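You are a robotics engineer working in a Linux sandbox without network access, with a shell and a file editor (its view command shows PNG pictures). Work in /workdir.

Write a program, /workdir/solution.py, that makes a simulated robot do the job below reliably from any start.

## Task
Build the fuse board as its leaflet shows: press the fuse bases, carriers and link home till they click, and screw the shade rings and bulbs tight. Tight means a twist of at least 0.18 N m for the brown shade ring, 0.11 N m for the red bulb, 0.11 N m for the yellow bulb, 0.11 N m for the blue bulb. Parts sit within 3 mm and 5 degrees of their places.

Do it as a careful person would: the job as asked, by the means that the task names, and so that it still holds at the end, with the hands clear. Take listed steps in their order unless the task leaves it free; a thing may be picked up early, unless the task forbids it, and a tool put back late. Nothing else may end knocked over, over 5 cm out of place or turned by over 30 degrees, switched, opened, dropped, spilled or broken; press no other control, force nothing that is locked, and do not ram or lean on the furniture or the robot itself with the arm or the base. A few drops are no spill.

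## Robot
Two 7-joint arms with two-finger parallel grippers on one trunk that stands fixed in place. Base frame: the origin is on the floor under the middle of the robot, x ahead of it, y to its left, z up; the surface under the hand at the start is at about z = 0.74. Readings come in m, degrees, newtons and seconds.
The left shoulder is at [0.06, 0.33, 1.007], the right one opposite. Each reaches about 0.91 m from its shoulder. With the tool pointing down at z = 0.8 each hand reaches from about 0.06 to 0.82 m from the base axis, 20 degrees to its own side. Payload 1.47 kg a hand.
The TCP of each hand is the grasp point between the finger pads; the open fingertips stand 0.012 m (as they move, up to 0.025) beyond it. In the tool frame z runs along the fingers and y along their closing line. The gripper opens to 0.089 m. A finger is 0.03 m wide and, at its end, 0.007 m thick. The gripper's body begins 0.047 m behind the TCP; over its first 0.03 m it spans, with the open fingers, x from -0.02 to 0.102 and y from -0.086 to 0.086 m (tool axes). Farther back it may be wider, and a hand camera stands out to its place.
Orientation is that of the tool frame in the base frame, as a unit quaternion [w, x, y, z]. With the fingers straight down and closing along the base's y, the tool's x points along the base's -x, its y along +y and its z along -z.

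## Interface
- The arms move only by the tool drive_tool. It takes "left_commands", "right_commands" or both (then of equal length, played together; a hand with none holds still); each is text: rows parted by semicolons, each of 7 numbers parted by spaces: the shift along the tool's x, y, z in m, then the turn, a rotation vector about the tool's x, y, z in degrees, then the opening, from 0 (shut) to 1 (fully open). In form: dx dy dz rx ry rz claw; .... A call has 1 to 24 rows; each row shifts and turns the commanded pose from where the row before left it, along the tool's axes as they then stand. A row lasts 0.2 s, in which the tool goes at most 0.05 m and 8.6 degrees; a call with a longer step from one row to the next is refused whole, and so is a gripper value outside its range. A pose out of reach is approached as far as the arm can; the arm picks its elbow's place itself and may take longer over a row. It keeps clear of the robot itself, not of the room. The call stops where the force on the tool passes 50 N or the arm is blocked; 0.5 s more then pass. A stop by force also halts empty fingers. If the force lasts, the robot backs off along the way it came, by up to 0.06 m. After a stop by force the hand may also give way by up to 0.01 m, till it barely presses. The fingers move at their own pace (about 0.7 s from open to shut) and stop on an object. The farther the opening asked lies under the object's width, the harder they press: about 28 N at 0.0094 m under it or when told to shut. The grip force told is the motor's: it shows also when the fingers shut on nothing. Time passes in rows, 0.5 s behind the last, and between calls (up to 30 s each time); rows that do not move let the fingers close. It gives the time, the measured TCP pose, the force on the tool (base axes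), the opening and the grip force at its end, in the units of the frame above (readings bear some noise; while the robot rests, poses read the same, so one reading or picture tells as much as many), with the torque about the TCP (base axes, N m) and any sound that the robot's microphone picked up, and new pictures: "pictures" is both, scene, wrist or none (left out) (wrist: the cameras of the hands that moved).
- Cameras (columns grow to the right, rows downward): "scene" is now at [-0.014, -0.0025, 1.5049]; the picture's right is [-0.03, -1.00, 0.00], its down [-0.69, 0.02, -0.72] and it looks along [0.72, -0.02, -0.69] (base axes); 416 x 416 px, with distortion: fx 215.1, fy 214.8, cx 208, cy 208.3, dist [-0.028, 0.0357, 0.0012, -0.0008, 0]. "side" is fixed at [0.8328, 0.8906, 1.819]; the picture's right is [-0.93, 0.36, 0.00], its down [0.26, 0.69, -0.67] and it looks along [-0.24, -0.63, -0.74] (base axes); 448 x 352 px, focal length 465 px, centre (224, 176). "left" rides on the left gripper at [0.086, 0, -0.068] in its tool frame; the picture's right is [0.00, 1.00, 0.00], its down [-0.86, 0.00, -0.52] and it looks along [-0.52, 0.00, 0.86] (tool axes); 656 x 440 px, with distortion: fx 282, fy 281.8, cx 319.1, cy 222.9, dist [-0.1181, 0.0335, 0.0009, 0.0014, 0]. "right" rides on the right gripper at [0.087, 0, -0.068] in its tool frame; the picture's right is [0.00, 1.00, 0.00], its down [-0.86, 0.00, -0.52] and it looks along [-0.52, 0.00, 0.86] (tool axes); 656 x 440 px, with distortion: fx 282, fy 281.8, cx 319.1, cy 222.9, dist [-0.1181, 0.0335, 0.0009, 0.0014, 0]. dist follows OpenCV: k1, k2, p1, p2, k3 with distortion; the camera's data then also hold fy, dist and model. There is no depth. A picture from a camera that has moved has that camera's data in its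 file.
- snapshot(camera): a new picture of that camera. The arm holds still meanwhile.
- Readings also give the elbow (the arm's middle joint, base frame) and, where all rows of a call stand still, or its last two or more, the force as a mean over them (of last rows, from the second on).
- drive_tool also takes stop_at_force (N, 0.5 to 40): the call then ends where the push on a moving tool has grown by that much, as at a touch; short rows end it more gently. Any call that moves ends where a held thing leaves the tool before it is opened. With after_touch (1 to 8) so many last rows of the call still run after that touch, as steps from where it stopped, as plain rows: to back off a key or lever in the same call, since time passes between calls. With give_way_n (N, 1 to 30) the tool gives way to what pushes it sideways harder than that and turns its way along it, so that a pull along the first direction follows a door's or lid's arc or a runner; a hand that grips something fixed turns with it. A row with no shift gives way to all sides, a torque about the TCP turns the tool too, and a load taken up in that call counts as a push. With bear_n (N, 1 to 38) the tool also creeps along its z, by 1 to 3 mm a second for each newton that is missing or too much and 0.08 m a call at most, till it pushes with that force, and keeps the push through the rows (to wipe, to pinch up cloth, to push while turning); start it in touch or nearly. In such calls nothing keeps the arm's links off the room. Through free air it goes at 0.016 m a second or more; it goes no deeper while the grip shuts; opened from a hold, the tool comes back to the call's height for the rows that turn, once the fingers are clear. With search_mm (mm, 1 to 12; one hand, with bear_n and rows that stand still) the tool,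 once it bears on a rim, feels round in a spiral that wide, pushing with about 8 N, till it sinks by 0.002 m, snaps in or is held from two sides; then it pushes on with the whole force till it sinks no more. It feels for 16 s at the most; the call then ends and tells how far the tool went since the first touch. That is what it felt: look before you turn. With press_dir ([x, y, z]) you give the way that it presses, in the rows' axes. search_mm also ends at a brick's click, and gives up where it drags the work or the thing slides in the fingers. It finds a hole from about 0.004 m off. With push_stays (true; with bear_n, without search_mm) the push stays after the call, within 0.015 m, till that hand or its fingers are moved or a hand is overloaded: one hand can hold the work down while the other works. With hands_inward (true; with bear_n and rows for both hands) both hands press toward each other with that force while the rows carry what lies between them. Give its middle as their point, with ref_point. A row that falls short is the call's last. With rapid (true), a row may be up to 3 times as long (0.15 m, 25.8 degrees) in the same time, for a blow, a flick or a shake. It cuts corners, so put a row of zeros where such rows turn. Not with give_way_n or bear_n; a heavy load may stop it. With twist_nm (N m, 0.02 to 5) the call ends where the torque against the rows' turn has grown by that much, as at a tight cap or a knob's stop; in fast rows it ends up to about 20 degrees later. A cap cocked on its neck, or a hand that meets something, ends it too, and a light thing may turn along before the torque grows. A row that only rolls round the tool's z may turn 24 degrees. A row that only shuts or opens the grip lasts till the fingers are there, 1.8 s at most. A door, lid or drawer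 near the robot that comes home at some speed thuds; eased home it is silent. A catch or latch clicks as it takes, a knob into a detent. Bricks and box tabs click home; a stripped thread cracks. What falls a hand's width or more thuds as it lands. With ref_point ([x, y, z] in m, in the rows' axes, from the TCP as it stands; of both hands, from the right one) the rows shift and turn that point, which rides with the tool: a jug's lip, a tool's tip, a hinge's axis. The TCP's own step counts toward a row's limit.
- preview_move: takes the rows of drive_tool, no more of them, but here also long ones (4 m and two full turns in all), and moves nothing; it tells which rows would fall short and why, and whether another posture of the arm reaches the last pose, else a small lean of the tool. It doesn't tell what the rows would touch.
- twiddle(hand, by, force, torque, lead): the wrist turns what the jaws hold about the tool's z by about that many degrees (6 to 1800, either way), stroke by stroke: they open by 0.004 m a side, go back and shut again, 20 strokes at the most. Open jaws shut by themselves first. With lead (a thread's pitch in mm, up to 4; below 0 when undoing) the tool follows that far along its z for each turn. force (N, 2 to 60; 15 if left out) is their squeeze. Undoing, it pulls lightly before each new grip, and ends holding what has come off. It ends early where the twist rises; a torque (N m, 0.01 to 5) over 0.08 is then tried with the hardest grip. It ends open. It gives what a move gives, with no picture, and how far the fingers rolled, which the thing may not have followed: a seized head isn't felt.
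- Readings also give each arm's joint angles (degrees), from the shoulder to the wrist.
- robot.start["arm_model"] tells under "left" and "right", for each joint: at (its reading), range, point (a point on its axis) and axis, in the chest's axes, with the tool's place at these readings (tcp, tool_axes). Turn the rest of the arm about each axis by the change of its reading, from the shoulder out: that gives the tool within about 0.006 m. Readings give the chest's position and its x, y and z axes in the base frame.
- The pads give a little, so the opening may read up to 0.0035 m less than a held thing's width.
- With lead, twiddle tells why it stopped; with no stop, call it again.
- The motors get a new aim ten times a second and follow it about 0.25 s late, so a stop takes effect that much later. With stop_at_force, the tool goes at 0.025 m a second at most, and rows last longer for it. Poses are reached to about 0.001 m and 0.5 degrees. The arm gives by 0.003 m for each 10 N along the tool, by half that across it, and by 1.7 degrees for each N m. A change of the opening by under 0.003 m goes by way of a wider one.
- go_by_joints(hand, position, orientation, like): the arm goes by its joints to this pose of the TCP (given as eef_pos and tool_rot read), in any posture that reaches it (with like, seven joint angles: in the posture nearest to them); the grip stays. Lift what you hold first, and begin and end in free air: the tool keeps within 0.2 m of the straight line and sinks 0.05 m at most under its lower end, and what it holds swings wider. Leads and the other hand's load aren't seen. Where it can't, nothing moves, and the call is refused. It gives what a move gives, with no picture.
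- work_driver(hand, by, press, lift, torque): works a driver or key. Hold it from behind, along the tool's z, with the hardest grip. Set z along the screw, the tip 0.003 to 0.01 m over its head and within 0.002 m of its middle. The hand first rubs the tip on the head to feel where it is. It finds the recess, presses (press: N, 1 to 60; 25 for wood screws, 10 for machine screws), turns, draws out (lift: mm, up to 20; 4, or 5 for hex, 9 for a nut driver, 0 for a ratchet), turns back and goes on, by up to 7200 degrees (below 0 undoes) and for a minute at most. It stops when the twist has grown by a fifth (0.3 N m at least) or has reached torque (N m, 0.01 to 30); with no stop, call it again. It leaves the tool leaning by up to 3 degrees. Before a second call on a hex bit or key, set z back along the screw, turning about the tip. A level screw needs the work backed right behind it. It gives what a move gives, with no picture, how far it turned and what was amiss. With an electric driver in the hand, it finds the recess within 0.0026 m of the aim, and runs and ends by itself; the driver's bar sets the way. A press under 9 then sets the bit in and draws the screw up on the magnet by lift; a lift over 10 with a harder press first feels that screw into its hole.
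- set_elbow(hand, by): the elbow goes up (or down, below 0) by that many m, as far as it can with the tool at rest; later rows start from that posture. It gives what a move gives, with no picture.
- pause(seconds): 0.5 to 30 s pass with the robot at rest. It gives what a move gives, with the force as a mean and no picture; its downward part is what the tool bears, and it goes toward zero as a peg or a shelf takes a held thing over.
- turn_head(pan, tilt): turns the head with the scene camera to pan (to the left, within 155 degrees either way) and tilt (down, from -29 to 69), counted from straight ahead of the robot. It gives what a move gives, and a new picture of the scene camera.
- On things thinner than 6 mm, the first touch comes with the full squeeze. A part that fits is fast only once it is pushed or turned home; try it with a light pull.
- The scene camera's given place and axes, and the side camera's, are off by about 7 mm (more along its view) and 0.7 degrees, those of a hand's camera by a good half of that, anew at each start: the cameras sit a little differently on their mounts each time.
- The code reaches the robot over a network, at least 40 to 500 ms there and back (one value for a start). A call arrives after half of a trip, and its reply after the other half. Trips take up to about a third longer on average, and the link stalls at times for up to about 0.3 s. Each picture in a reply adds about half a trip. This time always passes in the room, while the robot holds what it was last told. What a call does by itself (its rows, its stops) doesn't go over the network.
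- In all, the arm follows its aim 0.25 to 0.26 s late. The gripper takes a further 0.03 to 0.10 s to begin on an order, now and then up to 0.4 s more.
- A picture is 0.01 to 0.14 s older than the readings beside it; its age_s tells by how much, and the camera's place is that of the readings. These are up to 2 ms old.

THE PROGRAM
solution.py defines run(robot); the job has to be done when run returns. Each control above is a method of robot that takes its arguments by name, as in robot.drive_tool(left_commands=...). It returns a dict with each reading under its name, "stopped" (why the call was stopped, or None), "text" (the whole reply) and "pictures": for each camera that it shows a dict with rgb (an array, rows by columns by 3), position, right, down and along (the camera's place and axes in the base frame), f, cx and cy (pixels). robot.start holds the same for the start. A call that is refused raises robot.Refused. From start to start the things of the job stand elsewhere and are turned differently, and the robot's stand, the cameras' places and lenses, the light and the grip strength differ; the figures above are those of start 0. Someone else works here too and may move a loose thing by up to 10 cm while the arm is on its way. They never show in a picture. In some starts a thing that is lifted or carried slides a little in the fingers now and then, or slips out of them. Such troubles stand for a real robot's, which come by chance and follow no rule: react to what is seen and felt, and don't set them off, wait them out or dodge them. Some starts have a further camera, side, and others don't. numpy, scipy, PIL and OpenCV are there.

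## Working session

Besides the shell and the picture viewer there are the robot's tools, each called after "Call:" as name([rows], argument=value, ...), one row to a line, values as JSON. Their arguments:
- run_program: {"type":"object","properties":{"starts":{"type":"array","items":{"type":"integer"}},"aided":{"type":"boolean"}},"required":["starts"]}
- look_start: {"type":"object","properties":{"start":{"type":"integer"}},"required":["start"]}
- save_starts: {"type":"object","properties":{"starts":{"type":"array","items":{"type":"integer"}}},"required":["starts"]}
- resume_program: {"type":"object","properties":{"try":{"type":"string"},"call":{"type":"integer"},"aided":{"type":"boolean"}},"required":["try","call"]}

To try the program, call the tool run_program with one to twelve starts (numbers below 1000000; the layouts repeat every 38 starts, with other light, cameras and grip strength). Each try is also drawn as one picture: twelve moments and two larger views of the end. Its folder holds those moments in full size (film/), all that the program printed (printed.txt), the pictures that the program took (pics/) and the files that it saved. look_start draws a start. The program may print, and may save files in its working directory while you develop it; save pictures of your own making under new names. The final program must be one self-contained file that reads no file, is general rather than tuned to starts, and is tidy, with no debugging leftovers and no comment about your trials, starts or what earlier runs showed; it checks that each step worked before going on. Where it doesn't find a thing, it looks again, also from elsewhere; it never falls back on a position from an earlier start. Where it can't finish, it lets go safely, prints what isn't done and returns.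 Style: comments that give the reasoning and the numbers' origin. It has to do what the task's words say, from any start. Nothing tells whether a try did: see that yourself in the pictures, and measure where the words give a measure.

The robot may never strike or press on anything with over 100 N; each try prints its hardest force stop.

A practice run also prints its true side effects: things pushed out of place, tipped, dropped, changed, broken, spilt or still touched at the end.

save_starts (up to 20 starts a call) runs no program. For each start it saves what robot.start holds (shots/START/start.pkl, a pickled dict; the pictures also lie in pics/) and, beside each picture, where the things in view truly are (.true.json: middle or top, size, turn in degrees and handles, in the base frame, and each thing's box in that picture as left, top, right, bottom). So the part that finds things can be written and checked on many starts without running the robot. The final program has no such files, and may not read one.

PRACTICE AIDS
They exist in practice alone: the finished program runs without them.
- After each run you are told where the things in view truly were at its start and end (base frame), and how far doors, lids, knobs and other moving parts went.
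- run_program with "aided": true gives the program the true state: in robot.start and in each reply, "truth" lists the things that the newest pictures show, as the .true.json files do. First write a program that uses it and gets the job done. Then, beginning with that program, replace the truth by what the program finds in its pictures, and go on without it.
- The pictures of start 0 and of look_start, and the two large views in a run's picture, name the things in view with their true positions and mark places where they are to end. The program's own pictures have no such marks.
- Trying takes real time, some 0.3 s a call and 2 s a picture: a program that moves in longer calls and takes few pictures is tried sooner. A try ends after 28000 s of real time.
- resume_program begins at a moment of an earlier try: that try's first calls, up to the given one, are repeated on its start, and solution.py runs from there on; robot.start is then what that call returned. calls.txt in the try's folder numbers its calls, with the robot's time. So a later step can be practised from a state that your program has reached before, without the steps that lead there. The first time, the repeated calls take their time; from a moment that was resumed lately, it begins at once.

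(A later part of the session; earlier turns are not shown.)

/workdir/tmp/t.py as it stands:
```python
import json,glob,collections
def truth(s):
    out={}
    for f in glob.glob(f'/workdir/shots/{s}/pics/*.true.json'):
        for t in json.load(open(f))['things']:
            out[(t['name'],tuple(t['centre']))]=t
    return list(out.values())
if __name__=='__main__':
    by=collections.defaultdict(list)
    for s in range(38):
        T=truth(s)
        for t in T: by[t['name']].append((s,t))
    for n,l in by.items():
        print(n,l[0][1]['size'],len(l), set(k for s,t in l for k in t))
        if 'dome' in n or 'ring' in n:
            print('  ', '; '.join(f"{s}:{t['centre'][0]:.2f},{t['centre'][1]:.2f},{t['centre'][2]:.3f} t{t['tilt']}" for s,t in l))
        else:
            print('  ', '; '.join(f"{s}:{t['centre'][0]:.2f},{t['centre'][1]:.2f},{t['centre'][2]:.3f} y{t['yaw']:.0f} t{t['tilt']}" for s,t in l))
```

```bash
cd /workdir; cat src/m5_find.py src/m6_motion.py
```

```text
# ---------------------------------------------------------------- finding parts

# How much a pixel's label (columns) speaks for a surface of some colour (rows) being there.
LIKENESS = np.array([[0, 0, 0, 0, 0, 0, 0, 0],
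                     [0, 1, -0.6, 0.4, -0.2, 0, -0.2, -2],
                     [0, 0, 1, 0.8, -0.6, 0, -0.6, -2],
                     [0, 0.8, 0.3, 1, -0.3, -0.3, -0.3, -1.5],
                     [0, -0.4, -0.4, -0.3, 1, -1, -1, -2],
                     [0, -0.4, -0.4, -0.3, -1, 1, -1, -2],
                     [0, -0.4, -0.4, -0.3, -1, -1, 1, -2]], np.float32)


class Part:
    """A part that has been found; `home` is set once it sits on the board."""

    def __init__(self, kind, pose, quality=0.0):
        self.kind, self.pose, self.quality, self.home, self.fast = kind, pose, quality, None, False


class Votes:
    """For each 3 mm cell of a box in the board's frame, how far the pictures agree on a part's colour there."""
    CELL = 3.0

    def __init__(self, views, box, bench):
        axes = [np.arange(box[i], box[i + 1], self.CELL) for i in (0, 2, 4)]
        self.frame = inv(bench.to_board) @ shift(box[0::2])
        self.size = np.array([len(axis) for axis in axes])
        self.volumes = {colour: np.zeros(self.size, np.float32) for colour in (LIGHT, DARK, RED, YELLOW, BLUE)}
        likeness = np.hstack([np.minimum(LIKENESS, 0), LIKENESS])
        for layer, z in enumerate(axes[2]):
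            points = moved(inv(bench.to_board), grid(*axes[:2], [z]))
            counts = np.zeros((len(points), 16), np.float32)
            for view in views:
                near = np.flatnonzero(length(points - origin(view.camera)) < 450)
                if len(near):
                    planes = np.dstack([view.labels + np.uint8(8) * view.plain, view.floor.view(np.uint8), view.hidden])
                    code, floor, hidden = sample(planes, view.project(points[near]), cv2.INTER_NEAREST).T
                    counts[near, code] += (hidden == 0) & (floor.view(np.int8) < z + 3)
            buried = bench.above(points, 0) < -2
            for colour, volume in self.volumes.items():
                mean = counts @ likeness[colour] / (counts.sum(1) + 1)
                volume[..., layer] = np.where(buried, -1, np.maximum(mean, -1)).reshape(self.size[:2])

    def score(self, shape, poses):
        """High where the shape lies in cells of its colour and is surrounded by others."""
        def mean(points):
            cells = moved(inv(self.frame) @ poses, points) / self.CELL
            return ndimage.map_coordinates(self.volumes[shape.colour], cells.T, order=1, cval=-1).mean(0)
        return mean(shape.core) - 0.4 * mean(shape.shell)

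    def clear(self, part):
        """Takes a found part out of the vote, with the cells above it that its outlines enclose."""
        cells = np.round(moved(inv(self.frame) @ part.pose, part.kind.shape.skin) / self.CELL).astype(int)
        cells = cells[np.all((cells >= 0) & (cells < self.size), 1)]
        footprint = np.zeros(self.size[:2], bool)
        footprint[cells[:, 0], cells[:, 1]] = True
        footprint = ndimage.binary_dilation(ndimage.binary_fill_holes(footprint))
        for volume in self.volumes.values():
            volume[footprint] = np.minimum(volume[footprint], -0.3)

    def guesses(self, kind, count, random):
        """Tries the shape at every likely place in every way that it can lie, and polishes the best."""
        shape, volume = kind.shape, np.pad(self.volumes[kind.shape.colour], 18, constant_values=-1)
        blurred = ndimage.uniform_filter(np.maximum(volume, 0), 15 if kind.stage in (2, 3) else 5)[18:-18:2, 18:-18:2, 18:-18:2]
        likely = np.argsort(-blurred.ravel())[:min(6000, np.sum(blurred > 0.3 * blurred.max()))]
        seeds = 2 * np.array(np.unravel_index(likely, blurred.shape)).T
        if not len(seeds):
            return []
        strides = np.array(volume.strides) // volume.itemsize
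        starts, found = (seeds + 18) @ strides, []
        for rest in kind.rests:
            offsets = np.round(moved(rest, np.vstack([shape.core, shape.shell])) / self.CELL).astype(int) @ strides
            few = np.argpartition(-volume.take(offsets[:12, None] + starts).sum(0), min(60, len(starts) - 1))[:60]
            values = volume.take(offsets[:, None] + starts[few])
            scores = values[:70].mean(0) - 0.4 * values[70:].mean(0)
            found += [(scores[i], seeds[few[i]], rest) for i in np.argsort(-scores)[:12 if shape.round else 4]]
        found.sort(key=lambda entry: -entry[0])
        poses = self.frame @ np.array([shift(self.CELL * seed) @ rest for _, seed, rest in found])
        guesses = []
        while len(poses) and len(guesses) < count:
            pose = poses[0]
            same_place = length(origin(poses) - origin(pose)) < 16
            crowded = sum(length(origin(other) - origin(pose)) < 25 for other in guesses) >= (1 if shape.round else 3)
            poses = poses[~(same_place & (crowded | (difference(kind, poses, pose)[1] < 25)))]
            for spread in (3, 2.5, 2, 1.5, 1, 0.7):
                steps = random.normal(0, spread, (2, 80, 3))
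                trials = pose @ shift(steps[0]) @ turn(steps[1], 2.5)
                best = np.argsort(-self.score(shape, trials))[:6]
                pose = pose @ shift(steps[0, best].mean(0)) @ turn(steps[1, best].mean(0), 2.5)
            guesses.append(pose)
        return guesses


def difference(kind, poses, pose):
    """Distance and angle between poses of a part, leaving out turns that make no difference to it."""
    relative = inv(pose) @ poses
    yaw = np.degrees(np.arccos(np.minimum(abs(relative[..., 1, 1]), 1)))
    return length(origin(relative)), np.maximum(lean(relative), 0 if kind.shape.round else yaw)


def good_views(views, shape, pose, terrain, count=6):
    """The nearest pictures that show most of the part."""
    points = moved(pose, shape.core)
    shown = np.array([np.mean(view.sees(points) & in_sight(view, points, terrain)) for view in views])
    cost = np.array([length(origin(view.camera) - origin(pose)) for view in views]) / np.maximum(shown, 0.01)
    return [views[i] for i in np.argsort(cost)[:count] if shown[i] > 0.4 and cost[i] < 750]


def fit_part(shape, pose, views, terrain, radii, spreads=(10,) * 3 + (15,) * 3, axes=np.eye(3)):
    """Pulls the shape's edges onto the pictures' edges. `spreads` tell how far the pose may be off, in mm
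    along and degrees about the given axes. Returns the pose and the share of edge points that agree."""
    total, share = np.zeros(6), 0.0
    for radius in radii:
        rows, offsets, tried = [], [], 0
        for view in views:
            edges = carried(pose, shape.outline(moved(inv(pose), origin(view.camera)[None])[0]))
            edges = edges[view.sees(edges[:, :3]) & in_sight(view, edges[:, :3], terrain)]
            if len(edges):
                slopes, offset, strength = view.match(edges, radius)
                row = np.hstack([slopes @ axes, np.radians(np.cross(edges[:, :3] - origin(pose), slopes)) @ axes])
                rows.append(row[strength > 4])
                offsets.append(offset[strength > 4])
                tried += len(edges)
        if tried < 12:
            return pose, 0.0
        step, rest = solve_robustly(np.vstack(rows), np.concatenate(offsets), max(radius / 5, 0.4), 1 / np.array(spreads), -total)
        pose = shift(axes @ step[:3]) @ turn_about(origin(pose), axes @ step[3:]) @ pose
        total, share = total + step, np.sum(abs(rest) < 0.8) / tried
    return pose, share


def colour_match(shape, pose, views, terrain):
    """How well the part's colours agree with the pictures (up to 1), and how much of its colour spills round it."""
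    agreement, spill = [[0]], [[0]]
    for view in views:
        picture = view.render(shape, pose)
        core, edge, ring = (cv2.morphologyEx(picture, way, np.ones((size, size), np.uint8)) > 0
                            for way, size in ((cv2.MORPH_ERODE, 3), (cv2.MORPH_DILATE, 3), (cv2.MORPH_DILATE, 9)))
        core &= (view.hidden == 0) & (view.floor < (terrain.to_board @ pose)[2, 3] + 5)
        likeness = LIKENESS[picture[core], view.labels[core]]
        agreement.append(np.minimum(likeness, np.where(view.plain[core], 1, 0.3)))
        spill.append(view.labels[ring & ~edge & view.plain] == shape.colour)
    return np.concatenate(agreement).mean(), np.concatenate(spill).mean()


def examine(kind, guess, views, bench, tilt=15.0):
    """Fits a guess to the pictures and rates it by its edges and colours and by how it rests on the bench."""
    shape, views = kind.shape, good_views(views, kind.shape, guess, bench)
    if len(views) < 2:
        return Part(kind, guess)
    pose, share = fit_part(shape, guess, views, bench, (7, 5, 4, 3, 2, 2), (10, 10, 10, tilt, tilt, 15))
    agreement, spill = colour_match(shape, pose, views, bench)
    clearance = np.percentile(bench.above(moved(pose, shape.skin[::3]), 0), 0.1)
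    resting = np.interp(clearance, (-9, -3, 2.5, 6), (0, 1, 1, 0.75))
    usual = 0.8 if lean(pose) > 45 and kind.stage in (0, 2, 3) else 1.05 if tilt < 1 else 1
    part = Part(kind, pose, share * np.interp(agreement, (-0.3, 0.3, 1), (0, 0.85, 1)) * (1 - spill) * resting * usual)
    part.info = np.array([share, agreement, spill, clearance, len(views)])
    return part


def best_posture(part, views, bench):
    """A part's outline may be much the same when it lies another way, so try those ways too."""
    kind, pose = part.kind, part.pose
    middle = moved(pose, np.array([GLOBE if kind.stage == 4 else (0, 0, 0)]))[0]
    level = shift(middle) @ upright(pose[:3, 2]) @ shift(-middle) @ pose
    if kind.stage == 4:
        others = turn_about(middle, unit(circle(1, 0, 6)[:, :3]), np.full(6, 77.0)) @ level if lean(pose) > 30 else []
    else:
        others = [pose @ turn(Y, angle) for angle in ((90, 180, 270), (-30, 30), (180,), (180,))[kind.stage]]
    parts = [part, examine(kind, level, views, bench, 0.02)] + [examine(kind, other, views, bench) for other in others]
    return max(parts, key=lambda part: part.quality)


def search(kinds, views, box, bench, known):
    """Finds parts of the given kinds (a kind may be listed several times) in a box of the board's frame.
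    Bulky kinds go first and only sure fits are taken at first, as a small shape also fits inside a big part."""
    votes, random = Votes(views, np.array(box), bench), np.random.default_rng(0)
    kinds, found = sorted(kinds, key=lambda kind: (kind.shape.colour == DARK, -kind.shape.cells.astype(bool).sum())), []
    for part in known:
        votes.clear(part)
    for limit, count in ((0.62, 3), (0.55, 8), (0.45, 12)):
        for kind in list(kinds):
            parts = [examine(kind, guess, views, bench) for guess in votes.guesses(kind, count, random)]
            parts = [part for part in parts if all(length(origin(part.pose - other.pose)) > 15 for other in known + found)]
            best = max(parts, key=lambda part: part.quality, default=None)
            if best and best.quality > 0.25:
                best = best_posture(best, views, bench)
            if best and best.quality > limit:
                kinds.remove(kind)
                found.append(best)
                votes.clear(best)
    return found

# ---------------------------------------------------------------- moving an arm

PARKED = 145, 48, -150, 130, 12, 98  # the hand high up in front of its shoulder, clear of the other arm's work


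class Arm:
    """One arm with its hand and camera: readings, straight moves, and checked travel by the joints."""

    def __init__(self, job, name):
        self.job, self.name, self.mount = job, name, CAMERA
        self.chain = Chain(job.reading['arm_model'][name], np.array(job.reading['chest position']))
        self.opening = self.gap  # the gap last asked for
        self.part, self.grip = None, None  # what it holds, and how: a GRIP array of one

    def read(self, key):
        return np.array(self.job.reading[f'{self.name}_{key}'], float)

    @property
    def pose(self):
        pose = shift(1000 * self.read('eef_pos'))
        pose[:3, :3] = Rotation.from_quat(np.roll(self.read('tool_rot'), -1)).as_matrix()
        return pose

    @property
    def gap(self):
        return 1000 * float(self.read('finger_gap'))

    @property
    def joints(self):
        return self.read('joint angles')

    @property
    def hold(self):
        """The tool's pose in the frame of the part that it holds."""
        return self.grip['tool'][0]

    def drive(self, poses, openings=None, **options):
        """Runs through the poses, one a row, from where the tool stands. Returns the last reply."""
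        openings = np.broadcast_to(self.opening if openings is None else openings, len(poses))
        steps = inv(np.array([self.pose, *poses[:-1]])) @ np.array(poses)
        rows = np.c_[origin(steps) / 1000, turn_of(steps), np.clip(openings / 89, 0, 1)]
        self.opening = openings[-1]
        for batch in np.array_split(rows, (len(rows) + 23) // 24):
            text = ';'.join(' '.join(f'{value:.5f}' for value in row) for row in batch)
            reply = self.job.call('drive_tool', **{f'{self.name}_commands': text}, **options)
            if reply['stopped']:
                break
        return reply

    def line(self, target, step=25.0, start=None):
        """Poses along the straight way to the target, at most `step` mm and 8 degrees apart."""
        start = self.pose if start is None else start
        way, angles = origin(target) - origin(start), turn_of(inv(start) @ target)
        count = int(max(length(way) / step, length(angles) / 8)) + 1
        shares = np.linspace(0, 1, count + 1)[1:, None]
        return list(shift(shares * way) @ start @ turn(shares * angles))

    def slide(self, target, step=25.0, **options):
        return self.drive(self.line(target, step), **options)

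    def settle(self, target):
        """Takes out what the motors left over; a move ends up to 1 mm off, the readings are good to 0.1."""
        for _ in range(3):
            error = inv(self.pose) @ target
            if length(origin(error)) < 0.35 and length(turn_of(error)) < 0.4:
                break
            self.slide(target)

    def set_gap(self, opening):
        return self.drive([self.pose], opening)

    def load_points(self):
        """Points on the hand and on what it holds, in the tool frame."""
        points = [finger_points(self.gap), PALM]
        return np.vstack(points + ([moved(inv(self.hold), self.part.kind.shape.sparse)] if self.part else []))

    def postures(self, tools, terrain):
        """Joint angles and strain for tool poses; the strain is inf where the arm's links would touch."""
        joints, strain = self.chain.solve(tools)
        fine = np.isfinite(strain)
        strain[fine] += np.where(terrain.arm_room(self.chain.forward(joints[fine])[1]) > 0, 0, np.inf)
        return joints, strain

    def leg_is_clear(self, start, end, terrain, points):
        count = int(abs(end - start).max() / 6 + abs(end - start)[:4].max()) + 3
        tools, housings = self.chain.forward(np.linspace(start, end, count))
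        other = self.job.other(self)
        other_tool, bodies = other.chain.forward(other.joints)
        bodies = np.vstack([bodies, moved(other_tool, np.outer((0, -90, -180), Z))])
        apart = length(np.concatenate([moved(tools, points[::8]), housings], 1)[:, :, None] - bodies).min((1, 2))
        rooms = np.array([terrain.travel_room(tools, points), terrain.arm_room(housings), apart - 125])
        return np.all(rooms.min(1) >= np.minimum(rooms[:, [0, -1]].min(1) - 1, 0))  # or no tighter than at its ends

    def travel(self, target, joints, terrain):
        """Goes by the joints, as low as it safely can, so that a part that slips does not fall far.
        Pitching the whole arm up about the shoulder lifts the hand even at the end of its reach."""
        def lifts(tool):
            axis = unit(np.cross(origin(tool) - self.chain.shoulder, Z))
            postures, strain = self.postures(turn_about(self.chain.shoulder, axis, angles) @ tool, terrain)
            return [(0, [])] + [(angles[i], [postures[i]]) for i in np.flatnonzero(np.isfinite(strain))]

        angles, points = np.array([1, 3, 6, 10, 16, 25, 40]), self.load_points()
        ways = sorted(itertools.product(lifts(self.pose), lifts(target)), key=lambda way: way[0][0] + way[1][0])
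        for (_, first), (_, last) in ways:
            route = [self.joints, *first, *last, joints]
            if all(self.leg_is_clear(a, b, terrain, points) for a, b in zip(route, route[1:])):
                for posture in route[1:-1]:
                    self.leg(posture)
                return self.leg(joints, target)
        raise Trouble(f'no clear way for the {self.name} arm')

    def go(self, target, terrain):
        """A short way is a straight move; a longer one goes by the joints."""
        change = inv(self.pose) @ target
        if length(origin(change)) < 25 and length(turn_of(change)) < 20:
            return self.slide(target)
        joints, strain = self.postures(target[None], terrain)
        if np.isinf(strain[0]):
            raise Trouble(f'out of the {self.name} arm\'s reach')
        self.travel(target, joints[0], terrain)

    def leg(self, joints, target=None, splits=3):
        """One move by the joints. The robot refuses a swing that dips or strays far, so that goes in halves."""
        tools = self.chain.forward(np.linspace(self.joints, joints, 9))[0]
        way, target = origin(tools), tools[-1] if target is None else target
        stray = length(way - np.linspace(way[0], way[-1], 9)).max()
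        if not splits or (stray < 120 and way[:, 2].min() > way[[0, -1], 2].min() - 30):
            try:
                reply = self.job.call('go_by_joints', hand=self.name, position=(origin(target) / 1000).tolist(),
                                      orientation=quaternion(target), like=joints.tolist())
                if reply['stopped'] or length(origin(self.pose) - origin(target)) > 8:
                    raise Trouble(f'the {self.name} arm was stopped: {reply["stopped"]}')
                return
            except self.job.robot.Refused:
                if not splits:
                    raise Trouble(f'the {self.name} arm refused a move')
        self.leg((self.joints + joints) / 2, splits=splits - 1)
        self.leg(joints, target, splits - 1)

    def tuck(self):
        """Parks the arm from any first posture. The hand stays high while the upper arm is nearly upright."""
        first = self.joints[0]
        for posture in ((first, 0, 15 - first, 100, 0, 80), (PARKED[0], 12, -140, 100, 0, 85), PARKED):
            self.leg(np.r_[posture, self.joints[6]])

    def picture(self):
        self.job.call('pause', seconds=0.5)  # a picture is up to 0.14 s old, so the arm has to be at rest
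        return View(self.job.call('snapshot', camera=self.name)['pictures'][self.name], self)

    def look(self, spot, offset, terrain, wrist=None):
        """A picture of a spot from about `offset` away, with the last joint near `wrist` if that is given.
        The spot comes 12 degrees off the camera's axis, on the side that the fingers leave free."""
        homeward = unit((self.chain.shoulder - spot - offset) * (1, 1, 0))
        pulls, rolls = grid(np.arange(0, 241, 30), np.arange(0, 360, 15)).T
        eyes = spot + offset + pulls[:, None] * homeward
        sight = unit(spot - eyes)
        aimed = turn(unit(np.cross(Z, sight + 1e-4 * X)), np.degrees(np.arccos(sight[:, 2])))
        tools = shift(eyes) @ aimed @ turn(Z, rolls) @ turn(X, -12) @ inv(self.mount)
        joints, cost = self.postures(tools, terrain)
        cost += pulls / 30 + abs(joints - self.joints)[:, :6].max(1) / 60
        cost += abs(joints[:, 6] - (self.joints[6] if wrist is None else wrist)) / 60
        cost[terrain.travel_room(tools, self.load_points()) < 10] = np.inf
        best = np.argmin(cost)
        if np.isinf(cost[best]):
            raise Trouble('no place to look from')
        self.travel(tools[best], joints[best], terrain)
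        return self.picture()

    def park(self, terrain):
        joints = np.r_[PARKED, self.joints[6]]
        if abs(joints - self.joints).max() > 5:
            self.travel(self.chain.forward(joints)[0], joints, terrain)
```

```bash
cd /workdir; cat src/m7_plan.py; cat src/x_debug.py
```

```text
# ---------------------------------------------------------------- planning grips and routes

BACK = 50.0  # the empty hand comes in and leaves along its fingers, from this far
SPARE = 7.0  # the least that the hand opens beyond a part's width
SET_DOWN = 4.0  # its cost, on a scale where a slant of 35 degrees or a pad a quarter bare costs 1
GRIP = np.dtype([('tool', float, (4, 4)), ('width', float), ('cost', float)])


def grips_on(shape, axis, box):
    """The ways to close the pads on two opposite faces of a box, as the tool's pose in the part's frame."""
    low, high = box[0::2], box[1::2]
    width, frame = abs(axis) @ (high - low), shift((low + high) / 2)
    ahead = X if axis[2] else -Z
    frame[:3, :3] = np.column_stack([np.cross(axis, ahead), axis, ahead])
    face = low + (high - low) * grid(*[[0.5] if along else np.arange(0.04, 1, 0.083) for along in axis])
    area, end = np.prod(high - low) / width, tip(width)
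    proud = shape.skin[abs((shape.skin - origin(frame)) @ axis) > width / 2 + 0.8][::5]
    reach = 35 if axis[2] and len(proud) else 15  # a plate's rim is only pinched to get the part out of a corner
    found = []
    for angle, side in grid(np.arange(-180, 180, 10), (-9, 0, 9) if shape.round else np.arange(-reach, reach + 1, 5)):
        tools = frame @ turn(Y, angle) @ shift(side * X + np.outer(np.arange(-12, 14, 1.0) - end, Z))
        x, _, z = np.moveaxis(moved(inv(tools), face), -1, 0)
        on_pad = (abs(x) < PAD_HALF_WIDTH - 1) & (z < end - 1) & (z > end - PAD_LENGTH)
        cover = np.minimum(on_pad.mean(1) * max(area / 300, 1), 1)  # 300 mm2 hold as well as the whole pad
        lever = length((on_pad @ face / np.maximum(on_pad.sum(1), 1)[:, None])[:, :2])
        x, _, z = np.moveaxis(moved(inv(tools), proud), -1, 0)
        in_the_way = ((abs(x) < PAD_HALF_WIDTH + 2) & (z < end + 1.7)).any(1) | (moved(inv(tools), shape.hull)[..., 2] < -40).any(1)
        usable = np.flatnonzero((cover > (0.55 if shape.round else 0.35 if reach < 20 else 0.1)) & ~in_the_way & (lever < reach))
        if len(usable):  # from the shallowest grip that holds to the shallowest that covers most
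            for i in np.unique(np.linspace(usable[0], usable[np.argmax(cover[usable])], 3).round().astype(int) if reach < 20 else usable[-1]):
                found.append((tools[i], width, 4 * (1 - cover[i]) + lever[i] / 8 + abs(side) / 45 + (width > 80)))
    return np.array(found, GRIP)


def grip_costs(arms, kind, grips, pose, rise, terrain):
    """The cost of each grip on a part at `pose`, by arm, grip and symmetry; inf where the hand cannot get
    there, come in along its fingers, and raise the part by `rise`."""
    tools = (pose @ kind.symmetry @ grips['tool'][:, None]).reshape(-1, 4, 4)
    slant, width = 180 - lean(tools), np.repeat(grips['width'], len(kind.symmetry))
    opening, back = np.minimum(width + SPARE, FULL_GAP), shift(-BACK * Z)
    at = np.flatnonzero(slant < 62)
    for room in (lambda: terrain.finger_room(tools[at], width[at]), lambda: terrain.finger_room(tools[at], opening[at]),
                 lambda: terrain.palm_room(tools[at]), lambda: terrain.palm_room(tools[at] @ back),
                 lambda: terrain.finger_room(tools[at] @ back, opening[at])):
        at = at[room() > 0]
    costs = np.full((len(arms), len(tools)), np.inf)
    if len(at):
        cramped = np.clip(1 - terrain.finger_room(tools[at], opening[at], 7) / 2, 0, 1.5)
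        ends = np.concatenate([tools[at], tools[at] @ back, shift(rise * Z) @ tools[at]])
        for arm, cost in zip(arms, costs):
            joints, strain = (np.array(np.split(values, 3)) for values in arm.postures(ends, terrain))
            smooth = np.ptp(joints, axis=0).max(1) < 45
            cost[at] = np.where(smooth, (slant[at] / 35) ** 2 + cramped + 1.5 * strain.max(0), np.inf)
    return costs.reshape(len(arms), len(grips), -1)


def home_costs(arms, kind, grips, home, terrain):
    """The same for fitting the part. A thread is started with the grip that brought the part, so that
    grip has to be free to turn on clockwise by three steps of the symmetry, 45 degrees."""
    costs = grip_costs(arms, kind, grips, shift(kind.thread * Z) @ home, kind.entry - kind.thread + 15, terrain)
    return np.max([np.roll(costs, steps, -1) for steps in range(4 if kind.thread else 1)], 0)


def free_poses(kind, terrain):
    """Poses in which the part can be set down: on clear, level spots in front of and between the arms."""
    heights, board = terrain.heights[0], inv(terrain.to_board)
    spots = grid(np.arange(-310, 120, 10), np.arange(-380, 381, 10), (TABLE_TOP, MAT_TOP))
    points = moved(board, spots)
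    clear = np.zeros(len(spots))
    for level in (TABLE_TOP, MAT_TOP):
        room = cv2.distanceTransform(np.uint8(heights == level), cv2.DIST_L2, 5)
        clear += room[terrain.cells(points)[0]] * (spots[:, 2] == level)
    worth = np.where(clear > length(kind.shape.hull[:, :2]).max() + 12, np.minimum(clear, 80), -np.inf)
    chosen = {np.argmax(worth - 0.2 * length(points[:, :2] - (430, y))) for y in (-150, 0, 150)}
    poses = []
    for stance, spot in itertools.product(kind.stances, sorted(chosen)):
        yaws = [0] if kind.shape.round and lean(stance) < 1 else np.arange(0, 360, 30)
        height = -moved(stance, kind.shape.hull)[:, 2].min()
        poses += list(shift(points[spot] + height * Z) @ turn(Z, yaws) @ stance)
    return np.array(poses)


class Move:
    """One pick and place; `target` is the part's pose at a home, or one to set it down in."""

    def __init__(self, arm, part, approach, grip, target, home, cost):
        self.arm, self.part, self.approach, self.grip = arm, part, approach, grip
        self.target, self.home, self.cost = target, home, cost


def pick_costs(arms, part, terrain):
    """The costs of picking a part, and the turns of it that they refer to. A lying carrier that is
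    pinched by the plate's upper rim rolls into line with the pads, so those may come at it askew."""
    kind, grips = part.kind, part.kind.grips
    turns, extras = [np.eye(4)], [grips['cost']]
    if kind.stage == 1 and lean(part.pose) > 80:
        side = np.sign(part.pose[2, 0])
        rim = side * kind.shape.boxes[0, 1], 0, kind.shape.boxes[0, 4:].mean()
        for angle in (14, 28):
            turns.append(turn_about(rim, Y, side * angle))
            extras.append(np.where(grips['width'] < 9, grips['cost'] + angle / 28, np.inf))
    costs = [grip_costs(arms, kind, grips, part.pose @ askew, 30, terrain) + extra[:, None] for askew, extra in zip(turns, extras)]
    return np.concatenate(costs, -1), np.concatenate([askew @ kind.symmetry for askew in turns])


def plan_move(arms, part, board, home, terrain, limit=np.inf):
    """The first move of the cheapest way to a home (or, with no home, to anywhere free), by up to three
    set-downs; None if there is none under the limit. A part in a hand starts with that grip."""
    kind, grips = part.kind, part.kind.grips
    holding = np.array([arm.part is part for arm in arms])
    if holding.any():
        grips = np.r_[arms[holding.argmax()].grip, grips]
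        picks, turns = np.full((len(arms), len(grips), 1), np.inf), kind.symmetry
        picks[holding, 0] = 0
    else:
        picks, turns = pick_costs(arms, part, terrain)
    first = picks.min(-1)
    if np.isinf(first).all():
        return None
    last = first + np.inf if home is None else home_costs(arms, kind, grips, board @ home, terrain).min(-1)
    targets, totals = [None if home is None else board @ home], (first + last)[None]
    if min(totals.min(), limit) > SET_DOWN:
        stops = free_poses(kind, terrain)
        costs = np.array([grip_costs(arms, kind, grips, stop, 30, terrain).min(-1) for stop in stops])
        rest = lean(stops) / 30 if home is None else (costs + last + grips['cost']).min((1, 2))
        for _ in range(2):
            onward = (costs + rest[:, None, None]).min(0) + grips['cost'] + SET_DOWN
            rest = np.minimum(rest, (costs + onward).min((1, 2)))
        rest += SET_DOWN + length(origin(stops) - origin(part.pose)) / 500
        targets, totals = targets + list(stops), np.concatenate([totals, first + costs + rest[:, None, None]])
    if not totals.min() < limit:
        return None
    target, arm, index = np.unravel_index(totals.argmin(), totals.shape)
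    approach = turns[picks[arm, index].argmin()] @ grips['tool'][index]
    return Move(arms[arm], part, approach, grips[[index]], targets[target], None if target else home, totals.min())


def plan_strokes(arms, part, terrain):
    """An arm, and tool poses 7.5 degrees apart, for a clockwise stroke on a ring or bulb. Where the arm is
    too short for an upright tool, the tool leans, and the part touches the pads near their low corner.
    That corner has to clear the dome under a ring, and lies 10 mm under the middle of a bulb's glass."""
    width, corner = part.kind.grips['width'][0], -3.4 if part.kind.stage == 3 else GLOBE[2] - 10
    best = np.inf, None, None
    for arm, slant in itertools.product(arms, (0, 8, -8, 15, -15, 22, -22, 28, -28)):
        touch = 9 * np.sign(slant) * X + tip(width) * Z
        tool = shift((corner + 6 * np.sin(np.radians(abs(slant)))) * Z) @ turn(Y, 180 - slant) @ shift(-touch)
        poses = shift(origin(part.pose)) @ turn(Z, -7.5 * np.arange(72)) @ tool
        joints, strain = arm.postures(poses, terrain)
        strain += arm.postures(poses @ shift(-BACK * Z), terrain)[1] / 2
        strain[(terrain.finger_room(poses, width + 12) < 0) | (terrain.palm_room(poses) < 0)] = np.inf
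        for first, count in itertools.product(range(48), (7, 10, 13, 17, 21)):
            cost = strain[first:first + count].max() + abs(slant) / 25 + 25 / count
            if cost < best[0] and abs(np.diff(joints[first:first + count], axis=0)).max() < 25:
                best = cost, arm, poses[first:first + count]
    if best[1] is None:
        raise Trouble(f'no room to turn the {part.kind.name}')
    return best[1:]

import time, pickle, traceback
np.set_printoptions(suppress=True, precision=2, linewidth=200)
LOG = []
def fmt(v):
    if isinstance(v, (float, np.floating)): return f'{v:.2f}'
    if isinstance(v, tuple): return '(' + ' '.join(map(fmt, v)) + ')'
    return str(v)
def note(self, *values):
    LOG.append(f"{self.ncalls} " + ' '.join(map(fmt, values)))
    open('notes.txt', 'a').write(LOG[-1] + '\n')
Job.note, Job.ncalls = note, 0
_call = Job.call
def call(self, name, **kw):
    try:
        reply = _call(self, name, **kw)
    except self.robot.Refused as e:
        self.note('REFUSED', name, str(e)[:200]); raise
    self.ncalls += 1
    open('replies.txt', 'a').write(f"{self.ncalls} {name} { {k: v for k, v in kw.items() if 'commands' not in k and k not in ('position', 'orientation', 'like')} } " + ' | '.join(l for l in reply['text'].split('\n') if not l.startswith(('left_', 'right_', 'chest', 'head ')))[:400] + '\n')
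    if reply['stopped'] and 'stop_at_force' not in kw and 'twist_nm' not in kw: self.note('STOP', name, reply['stopped'])
    for w in ('thud', 'crack'):
        if w in reply['text']: self.note('HEARD', w)
    return reply
Job.call = call
def dump(self, name):
    pickle.dump(dict(board=self.board, mounts=[a.mount for a in self.arms], colours=[getattr(a, 'table_colour', None) for a in self.arms], n=self.ncalls,
        parts=[(p.kind.name, p.pose, p.quality, None if p.home is None else [h is p.home for h in p.kind.homes].index(True), p.fast) for p in self.parts]), open(name, 'wb'))
_choose = Job.choose
def choose(self, *a):
    dump(self, f'state{self.ncalls}.pk')
    return _choose(self, *a)
Job.choose = choose
_print = print
def print(*a):
    open('notes.txt', 'a').write('PRINT ' + ' '.join(map(str, a)) + '\n')
def restore(job, run, n, start):
    D = pickle.load(open(f'/workdir/runs/{run}_start{start}/state{n}.pk', 'rb')); K = {k.name: k for k in job.kinds}
    job.board, job.ncalls = D['board'], D['n']
    for a, m, c in zip(job.arms, D['mounts'], D['colours']): a.mount, a.table_colour = m, c
    for name, pose, q, h, fast in D['parts']:
        job.parts.append(Part(K[name], pose, q)); job.parts[-1].fast = fast
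        if h is not None: job.parts[-1].home = K[name].homes[h]
    job.calibrate = lambda: []
    first = job.survey
    def skip(*a, **k): job.survey = first
    job.survey = skip
def run(robot):
    if 'arm_model' not in robot.start:
        r, s, n = open('/workdir/tmp/resume.txt').read().split()
        now = robot.start; robot.start = pickle.load(open(f'/workdir/shots/{s}/start.pkl', 'rb'))
        job = Job(robot); job.reading = now
        for a in job.arms: a.opening = a.gap
        restore(job, r, n, s)
    else:
        job = Job(robot)
    try:
        job.build()
    except Exception:
        print(traceback.format_exc()[-900:])
    print('fast', sum(p.fast for p in job.parts), 'calls', job.ncalls, 'cpu', round(time.process_time()), 'sim', job.reading['time_s'])
_picture = Arm.picture
def picture(self):
    v = _picture(self); self.job.last_view = v
    v.n = self.job.ncalls; v.truth = self.job.truth
    pickle.dump(dict(hand=self.name, tool=v.tool, gap=v.gap, mount=self.mount, truth=self.job.truth, board=self.job.board,
        held=self.part and (self.part.kind.name, self.hold), parts=[(p.kind.name, p.pose, p.home is not None) for p in self.job.parts], colour=getattr(self, 'table_colour', None),
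        pic=dict(png=cv2.imencode('.png', v.rgb)[1], f=v.focal[0], fy=v.focal[1], cx=v.centre[0], cy=v.centre[1], dist=v.distortion)), open(f'v{v.n}.pk', 'wb'))
    return v
Arm.picture = picture
_call2 = Job.call
def call2(self, name, **kw):
    reply = _call2(self, name, **kw); self.truth = reply.get('truth'); return reply
Job.call = call2
_drive = Arm.drive
def drive(self, poses, *a, **k):
    p0 = self.pose; r = _drive(self, poses, *a, **k)
    open('replies.txt', 'a').write(f"      way {origin(poses[-1]) - origin(p0)} n {len(poses)} err {origin(self.pose) - origin(poses[-1])} {turn_of(self.pose @ inv(poses[-1]))} F {self.read('wrist_force')} T {self.read('torque')} gap {self.gap:.1f}\n")
    return r
Arm.drive = drive
```

```bash
cd /workdir; cat src/m8_job.py; cat tmp/ld.py tmp/ed.py
```

```text
# ---------------------------------------------------------------- the job

WHOLE_BENCH = -350, 250, -530, 425, -45, 55
SURVEY = {'left': [(-170, 20), (-170, 180), (-170, 340), (-30, 380), (-30, 220), (110, 360), (110, 210), (110, 50)],
          'right': [(-210, -80), (-210, -250), (-190, -410), (-60, -250), (-50, -420), (100, -420), (100, -270), (110, -110)]}
SQUEEZE = 10.0  # asking for a gap this far under the part's width gives the full grip


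class Job:
    def __init__(self, robot):
        self.robot, self.reading = robot, robot.start
        self.arms = [Arm(self, 'left'), Arm(self, 'right')]
        self.kinds, self.parts, self.board = kit(), [], None
        self.clicks = 0

    def call(self, name, **arguments):
        reply = getattr(self.robot, name)(**arguments)
        if 'left_eef_pos' in reply:
            self.reading = reply
        self.clicks += 'heard' in reply['text'] and 'snap' in reply['text']
        return reply

    def other(self, arm):
        return self.arms[1 - self.arms.index(arm)]

    def on_board(self, *point):
        return moved(self.board, np.array([point], float))[0]

    def terrain(self, *without):
        return Terrain(self.board, [part for part in self.parts if part not in without])

    def bench(self):
        return Terrain(self.board, [part for part in self.parts if part.home is not None])

    def nearest_arm(self, point):
        return min(self.arms, key=lambda arm: length(arm.chain.shoulder - point))

    # ------------------------------------------------------------ looking

    def calibrate(self):
        """Finds the board, and both hand cameras' mounts, from pictures taken with the wrist turned all round."""
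        self.board = shift(origin(spot_board(View(self.reading['pictures']['scene']), np.array([620, 0, 782]), 220, 4)[1]))
        for arm in self.arms:
            arm.tuck()
        views = []
        for arm, side in zip(self.arms, (1, -1)):
            self.other(arm).park(self.terrain())
            for (x, y), wrist in (((-70, 0), 120), ((0, 90), 40), ((40, 10), -40), ((-60, -60), -120)):
                views.append(arm.look(self.on_board(-15, 20 * side, 0), np.array([x, y * side, 225]), self.terrain(), wrist))
                if len(views) == 1:
                    self.board = spot_board(views[0], origin(self.board), 60, 2)[1]
            self.board, share = fit_board(views, self.board, (12, 9, 6, 4, 3, 2), self.terrain(), self.arms[:len(views) // 4])
        if share < 0.6:
            raise Trouble('the board was not found')
        return views

    def look_at(self, arm, spots, offsets):
        terrain, views = self.terrain(), []
        self.other(arm).park(terrain)
        for spot, offset in itertools.product(spots, offsets):
            try:
                views.append(arm.look(spot, np.array(offset), terrain))
            except Trouble as trouble:
                print(f'One picture left out: {trouble}')
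        return views

    def missing(self):
        return [kind for kind in self.kinds for _ in kind.homes[sum(part.kind is kind for part in self.parts):]]

    def take_stock(self, views, box):
        """Checks the loose parts in a box of the board's frame against new pictures, and seeks the missing."""
        bench = self.bench()
        for view in views:
            view.classify(bench)
        for part in list(self.parts):
            place = origin(inv(self.board) @ part.pose)
            if part.home is None and np.all((place > box[0::2]) & (place < box[1::2])):
                if len(good_views(views, part.kind.shape, part.pose, bench)) > 1:
                    if examine(part.kind, part.pose, views, bench).quality < 0.75 * part.quality:
                        self.parts.remove(part)
        if self.missing():
            self.parts += search(self.missing(), views, box, bench, self.parts)

    def survey(self, views=(), offset=(0, 0, 280)):
        views = list(views)
        for arm in self.arms[::-1]:
            views += self.look_at(arm, [self.on_board(x, y, MAT_TOP) for x, y in SURVEY[arm.name]], [offset])
        self.take_stock(views, np.array(WHOLE_BENCH))

    def look_again(self, part):
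        """Forgets a part's place and seeks it nearby, as far as someone may have moved it."""
        self.parts.remove(part)
        x, y, _ = origin(inv(self.board) @ part.pose)
        spot = self.on_board(x, y, MAT_TOP)
        views = self.look_at(self.nearest_arm(spot), [spot], [(-90, 0, 260), (0, 90, 260), (40, 0, 270), (0, -90, 260)])
        self.take_stock(views, np.array([x - 160, x + 160, y - 160, y + 160, -45, 80]))

    def confirm(self, part, view):
        """Checks in a close picture that a part still lies where it did, and refines its place.
        Edges decide, as the glossy parts mirror their surroundings when they are seen at a slant."""
        pose, share = fit_part(part.kind.shape, part.pose, [view], self.terrain(part), (9, 6, 4, 3, 2, 2), (3, 3, 0.1, 0.3, 0.3, 3))
        self.note('confirm', share, difference(part.kind, pose, part.pose))
        if share < 0.45:
            raise Trouble(f'the {part.kind.name} is not where it was')
        part.pose = pose

    def measure_grip(self, arm, terrain):
        """Finds how the part sits in the hand. It can only have slid along the pads or turned on them."""
        view, kind = arm.picture(), arm.part.kind
        expected, axes = arm.pose @ inv(arm.hold), arm.pose[:3, :3]
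        pose, share = fit_part(kind.shape, expected, [view], terrain, (5, 4, 3, 2, 2), (0.4, 0.1, 0.4, 0.1, 0.7, 0.1), axes)
        if share < 0.6:
            first = share
            for x, z, angle in grid((0, -7, 7), (0, -6, 6, 12), (0, -15, 15)):
                guess = shift(axes @ (x, 0, z)) @ turn_about(origin(expected), axes[:, 1], angle) @ expected
                other = fit_part(kind.shape, guess, [view], terrain, (12, 8, 5, 3, 2, 2), (5, 0.1, 5, 0.1, 10, 0.1), axes)
                if other[1] > max(share, first + 0.1):
                    pose, share = other
        self.note('grip', share, (origin(pose) - origin(expected)) @ axes, turn_of(pose @ inv(expected)) @ axes)
        if share < 0.25:
            raise Trouble(f'the {kind.name} is not seen in the hand')
        arm.grip['tool'] = inv(pose) @ arm.pose

    def inspect(self, arm, part):
        """A picture of the board, which may shift within its stops. Returns how far the part is from home."""
        view = arm.look(origin(self.board @ part.home) * (1, 0.7, 1), np.array([-130, 0, 190]), self.terrain())
        board, share = fit_board([view], self.board, (5, 3, 2, 2), self.terrain())
        self.note('board', share, origin(inv(self.board) @ board), turn_of(inv(self.board) @ board)[2])
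        if share > 0.5:
            self.board = board
        for other in self.parts:
            if other.home is not None:
                other.pose = self.board @ other.home
        pose, share = fit_part(part.kind.shape, part.pose, [view], self.terrain(part), (6, 4, 3, 2, 2), (0.1, 0.1, 5, 1, 1, 1))
        self.note('seat', share, origin(pose) - origin(part.pose), lean(pose))
        return (origin(pose) - origin(part.pose))[2] if share > 0.4 else np.inf

    # ------------------------------------------------------------ handling

    def pick(self, move):
        arm, part, width = move.arm, move.part, move.grip['width'][0]
        openings = np.minimum(width + np.array([SPARE, 10, 13, 16]), FULL_GAP)
        roomy = self.terrain(part).finger_room(part.pose @ move.approach, np.minimum(openings + 3, FULL_GAP)) > 0
        opening, terrain = openings[roomy].max(initial=openings[0]), self.terrain()
        self.other(arm).park(terrain)
        arm.set_gap(opening)
        arm.go(part.pose @ move.approach @ shift(-BACK * Z), terrain)
        self.confirm(part, arm.picture())
        tool = part.pose @ move.approach
        arm.slide(tool @ shift((10 - BACK) * Z))
        if not arm.slide(tool, 5, stop_at_force=6)['stopped']:
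            arm.settle(tool)
            arm.set_gap(max(width - SQUEEZE, 0))
            self.note('gap', arm.gap - width)
            if -3.5 < arm.gap - width < 2:
                arm.part, arm.grip = part, move.grip
                arm.slide(shift(30 * Z) @ arm.pose, 10)
                return
        arm.set_gap(opening)
        arm.slide(arm.pose @ shift(-BACK * Z))
        raise Trouble(f'the fingers did not get hold of the {part.kind.name}')

    def bring(self, move):
        """Carries the held part over its target, and returns the tool's pose there. The part
        may slide in the fingers on the way, so its place in the hand is measured on arrival."""
        arm, kind, terrain = move.arm, move.part.kind, self.terrain(move.part)
        target, rise = (move.target, 30) if move.home is None else (shift(kind.thread * Z) @ move.target, kind.entry - kind.thread + 15)
        for _ in range(3):
            if move.home is None:
                costs = grip_costs([arm], kind, arm.grip, target, rise, terrain)[0, 0]
            else:
                costs = home_costs([arm], kind, arm.grip, move.target, terrain)[0, 0]
            if np.isinf(costs).all():
                raise Trouble(f'the {kind.name} has slid too far in the fingers')
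            turned, before = target @ kind.symmetry[np.argmin(costs)], arm.hold.copy()
            arm.go(shift(rise * Z) @ turned @ before, terrain)
            self.measure_grip(arm, terrain)
            if max(np.divide(difference(kind, inv(arm.hold), inv(before)), (2.5, 4))) < 1:
                return turned @ arm.hold
        raise Trouble(f'the {kind.name} keeps sliding in the fingers')

    def let_go(self, arm):
        arm.part.pose, arm.part = arm.pose @ inv(arm.hold), None
        arm.set_gap(arm.grip['width'][0] + SPARE)
        arm.slide(arm.pose @ shift(-BACK * Z), 12)

    def set_down(self, move):
        arm, tool = move.arm, self.bring(move)
        arm.slide(shift(4 * Z) @ tool)
        arm.settle(shift(4 * Z) @ tool)
        arm.slide(shift(-6 * Z) @ tool, 0.6, stop_at_force=2.5)
        self.note('down', origin(arm.pose) - origin(tool))
        self.let_go(arm)
        move.part.pose = move.target

    def insert(self, move):
        arm, part, kind, tool = move.arm, move.part, move.part.kind, self.bring(move)
        depth, clicks = kind.entry - kind.thread, self.clicks
        height = lambda: (origin(arm.pose) - origin(tool))[2]
        down = (-Z @ tool[:3, :3]).tolist()
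        arm.slide(shift((depth + 3) * Z) @ tool)
        arm.settle(shift((depth + 3) * Z) @ tool)
        arm.slide(shift(-5 * Z) @ tool, 1 if depth < 20 else 2, stop_at_force=4)
        self.note('lowered', origin(arm.pose) - origin(tool), arm.read('wrist_force'))
        if height() > (depth - 3 if kind.stage < 2 else 3):
            arm.drive([arm.pose] * 2, bear_n=14 if kind.stage < 2 else 8, search_mm=3, press_dir=down)
            self.note('searched', origin(arm.pose) - origin(tool), self.clicks - clicks)
            if height() > depth - 2:
                arm.slide(shift((depth + 15) * Z) @ tool)
                raise Trouble(f'the {kind.name} did not go in')
        if kind.stage < 2:
            arm.drive([arm.pose] * 10, bear_n=18, press_dir=down)
            self.note('pressed', origin(arm.pose) - origin(tool), arm.read('wrist_force'), arm.read('mean force'), self.clicks - clicks)
        if kind.thread:
            self.start_thread(arm, origin(move.target))
        self.let_go(arm)
        part.home, part.pose = move.home, move.target
        part.fast = kind.stage == 2 or self.clicks > clicks

    # ------------------------------------------------------------ screwing

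    def stroke(self, arm, centre, poses):
        """Turns the gripped part through the poses, following the thread down. True if the twist rose."""
        drop = np.arange(1, len(poses) + 1)[:, None] * 7.5 * 3 / 360 * Z  # the threads' leads are 2 and 4 mm
        reply = arm.drive(list(shift(-drop) @ poses), twist_nm=0.08)
        return bool(reply['stopped'])

    def twist(self, arm, centre):
        """The torque with which the part resists being turned clockwise, about its own axis."""
        lever = (origin(arm.pose) - centre) / 1000
        return (arm.read('torque') + np.cross(lever, arm.read('wrist_force')))[2]

    def start_thread(self, arm, centre):
        terrain = self.terrain(arm.part)
        poses = turn_about(centre, Z, -7.5 * np.arange(1, 17)) @ arm.pose
        free = np.isfinite(arm.postures(poses, terrain)[1]) & (terrain.palm_room(poses) > 0)
        free &= terrain.finger_room(poses, arm.grip['width'][0] + SPARE) > 0
        count = max(np.argmin(np.r_[free, False]), 4)
        self.note('start', count, self.stroke(arm, centre, poses[:count]), self.twist(arm, centre), arm.read('wrist_force'))

    def screw(self, part):
        """Turns the part stroke by stroke until it resists with well over the twist asked."""
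        kind, centre = part.kind, origin(part.pose)
        width = kind.grips['width'][0]
        arm, poses = plan_strokes(self.arms, part, self.terrain(part))
        self.note('strokes', arm.name, len(poses), 180 - lean(poses[0]))
        terrain = self.terrain()
        self.other(arm).park(terrain)
        arm.set_gap(width + 12)
        arm.go(poses[0] @ shift(-BACK * Z), terrain)
        blocked, turned = arm.slide(poses[0], 5, stop_at_force=8)['stopped'], 0.0
        while not (blocked or part.fast or turned > 2000):
            arm.set_gap(width - SQUEEZE)
            start, slack = arm.pose, self.twist(arm, centre)
            if self.stroke(arm, centre, poses[1:] @ inv(poses[0]) @ start):
                twists = []
                while len(twists) < 12 and not part.fast:
                    arm.drive([turn_about(centre, Z, -2) @ arm.pose])
                    twists.append(self.twist(arm, centre))
                    part.fast = twists[-1] > kind.twist + 0.2
                self.note('twists', turned, slack, np.array(twists))
            turned -= turn_of(arm.pose @ inv(start))[2]
            arm.set_gap(width + 12)
            if not part.fast:
                done = np.argmin(length(turn_of(inv(arm.pose) @ poses)))
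                arm.drive(poses[:max(done, 1)][::-1])
        self.note('turned', turned)
        arm.slide(arm.pose @ shift(-BACK * Z), 12)
        if not part.fast:
            raise Trouble(f'the {kind.name} did not get tight')
        return arm

    # ------------------------------------------------------------ order of work

    def choose(self, stage):
        """The next move: by the leaflet's order, with as few set-downs as can be."""
        taken = [part.home for part in self.parts]
        for kind in [kind for kind in self.kinds if kind.stage == stage]:
            loose = sorted([part for part in self.parts if part.kind is kind and part.home is None], key=lambda part: -part.pose[1, 3])
            for home in [home for home in kind.homes if not any(home is other for other in taken)]:
                for limit, part in itertools.product((SET_DOWN, np.inf), loose):
                    move = plan_move(self.arms, part, self.board, home, self.terrain(part), limit)
                    if move:
                        return move

    def carry_out(self, move):
        arm, part = move.arm, move.part
        self.note('move', part.kind.name, arm.name, move.grip['width'][0], 180 - lean(part.pose @ move.approach), 180 - lean(move.grip['tool'][0]), move.home is None, move.cost)
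        self.pick(move)
        for attempt in range(4):
            try:
                (self.set_down if move.home is None else self.insert)(move)
                break
            except Trouble as trouble:
                if arm.gap < arm.grip['width'][0] - 4:
                    raise
                print('REPLAN', trouble)
                move = plan_move(self.arms, part, self.board, move.home if attempt < 1 else None, self.terrain(part))
                if not move:
                    raise
        if part.home is not None:
            if part.kind.thread:
                arm = self.screw(part)
            self.inspect(arm, part)

    def build(self):
        self.survey(self.calibrate())
        for stage in range(len(STAGES)):
            for _ in range(16):
                move = self.choose(stage)
                if not move:
                    break
                try:
                    self.carry_out(move)
                except Trouble as trouble:
                    print('TROUBLE', trouble)
                    if move.arm.part:
                        if move.arm.gap > move.arm.grip['width'][0] - 4:
                            return
                        move.arm.part = None
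                    if move.part.home is not None:
                        return
                    self.look_again(move.part)
        for arm in self.arms:
            arm.park(self.terrain())
import pickle,time,sys,types
np.set_printoptions(suppress=True,precision=2,linewidth=170)
def load_views(f):
    D=pickle.load(open(f,'rb')); arms={h:types.SimpleNamespace(name=h,mount=m) for h,m in D['mounts'].items()}; V=[]
    for d in D['views']:
        a=arms[d['hand']]; a.pose=d['tool']; a.gap=d['gap']; p=dict(d['pic']); p['rgb']=cv2.imdecode(p['png'],1); V.append(View(p,a))
    return D['board'],V
def mosaic(ims,nc,f='tmp/a.png',w=None):
    ims=[np.ascontiguousarray(i[...,::-1]) for i in ims]
    if w: ims=[cv2.resize(i,(w,w*i.shape[0]//i.shape[1]),interpolation=cv2.INTER_AREA) for i in ims]
    while len(ims)%nc: ims.append(ims[0]*0)
    cv2.imwrite(f,np.vstack([np.hstack(ims[i:i+nc]) for i in range(0,len(ims),nc)]))
PAL=np.array([[60,60,60],[255,255,255],[120,0,160],[150,150,200],[255,0,0],[255,220,0],[0,80,255],[0,110,60]],np.uint8)
sys.path.insert(0,'/workdir/tmp')
from t import truth
def match_truth(part,T):
    c=[t for t in T if t['name'].endswith(part.kind.name)]
    t=min(c,key=lambda t:length(1000*np.array(t['centre'])-origin(part.pose)))
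    return origin(part.pose)-1000*np.array(t['centre']), lean(part.pose), t['tilt']
def crop(v,shape,pose,half=55,z=3,labels=False,draw=True):
    c=np.round(v.project(origin(pose))).astype(int); src=PAL[v.labels] if labels else v.rgb
    M=np.float32([[z,0,z*(half-c[0])+(z-1)/2],[0,z,z*(half-c[1])+(z-1)/2]]); im=cv2.warpAffine(src,M,(2*half*z,2*half*z),flags=cv2.INTER_NEAREST if labels else cv2.INTER_CUBIC)
    if draw:
        e=carried(pose,shape.outline(moved(inv(pose),origin(v.camera)[None])[0])); sl,off,st=v.match(e,2)
        for p,o,k in zip(v.project(e[:,:3]),off,st):
            q=M@np.r_[p,1]; cv2.circle(im,(int(round(q[0])),int(round(q[1]))),1,(0,255,0) if abs(o)<0.8 and k>4 else (255,0,255),-1)
    return im
def kind_of(t,K):
    return next(k for k in K if t['name'].endswith(k.name))
def true_pose(t): return shift(1000*np.array(t['centre']))@turn(Z,t['yaw'])
def load_v(run,n):
    import glob
    d=pickle.load(open(glob.glob(f'/workdir/runs/{run}*/v{n}.pk')[0],'rb'))
    a=types.SimpleNamespace(name=d['hand'],mount=d['mount'],pose=d['tool'],gap=d['gap'],table_colour=d['colour']); p=dict(d['pic']); p['rgb']=cv2.imdecode(p['png'],1)
    v=View(p,a); v.d=d; return v
def zoom(v,shape,pose,half=110,z=2,radius=2,labels=False):
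    c=np.round(v.project(origin(pose))).astype(int); src=PAL[v.labels] if labels else v.rgb
    M=np.float32([[z,0,z*(half-c[0])+(z-1)/2],[0,z,z*(half*.7-c[1])+(z-1)/2]]); im=cv2.warpAffine(src,M,(int(2*half*z),int(1.4*half*z)),flags=cv2.INTER_NEAREST if labels else cv2.INTER_CUBIC)
    e=carried(pose,shape.outline(moved(inv(pose),origin(v.camera)[None])[0])); e=e[v.sees(e[:,:3])]
    if len(e):
        sl,off,st=v.match(e,radius)
        for p,o,k in zip(v.project(e[:,:3]),off,st):
            q=M@np.r_[p,1]; cv2.circle(im,(int(round(q[0])),int(round(q[1]))),1,(0,255,0) if abs(o)<0.8 and k>4 else (255,0,255),-1)
    return im
def sub(f,a,b):
    f='/workdir/src/'+[g for g in __import__('os').listdir('/workdir/src') if g.startswith(f)][0]
    s=open(f).read(); assert s.count(a)==1,(f,a[:60],s.count(a)); open(f,'w').write(s.replace(a,b))
def cut(f,a,b,new):
    """replace from a up to (not including) b"""
    f='/workdir/src/'+[g for g in __import__('os').listdir('/workdir/src') if g.startswith(f)][0]
    s=open(f).read(); assert s.count(a)==1,(f,a[:60],s.count(a)); i=s.index(a); j=len(s) if b is None else s.index(b,i+1); open(f,'w').write(s[:i]+new+s[j:])
```

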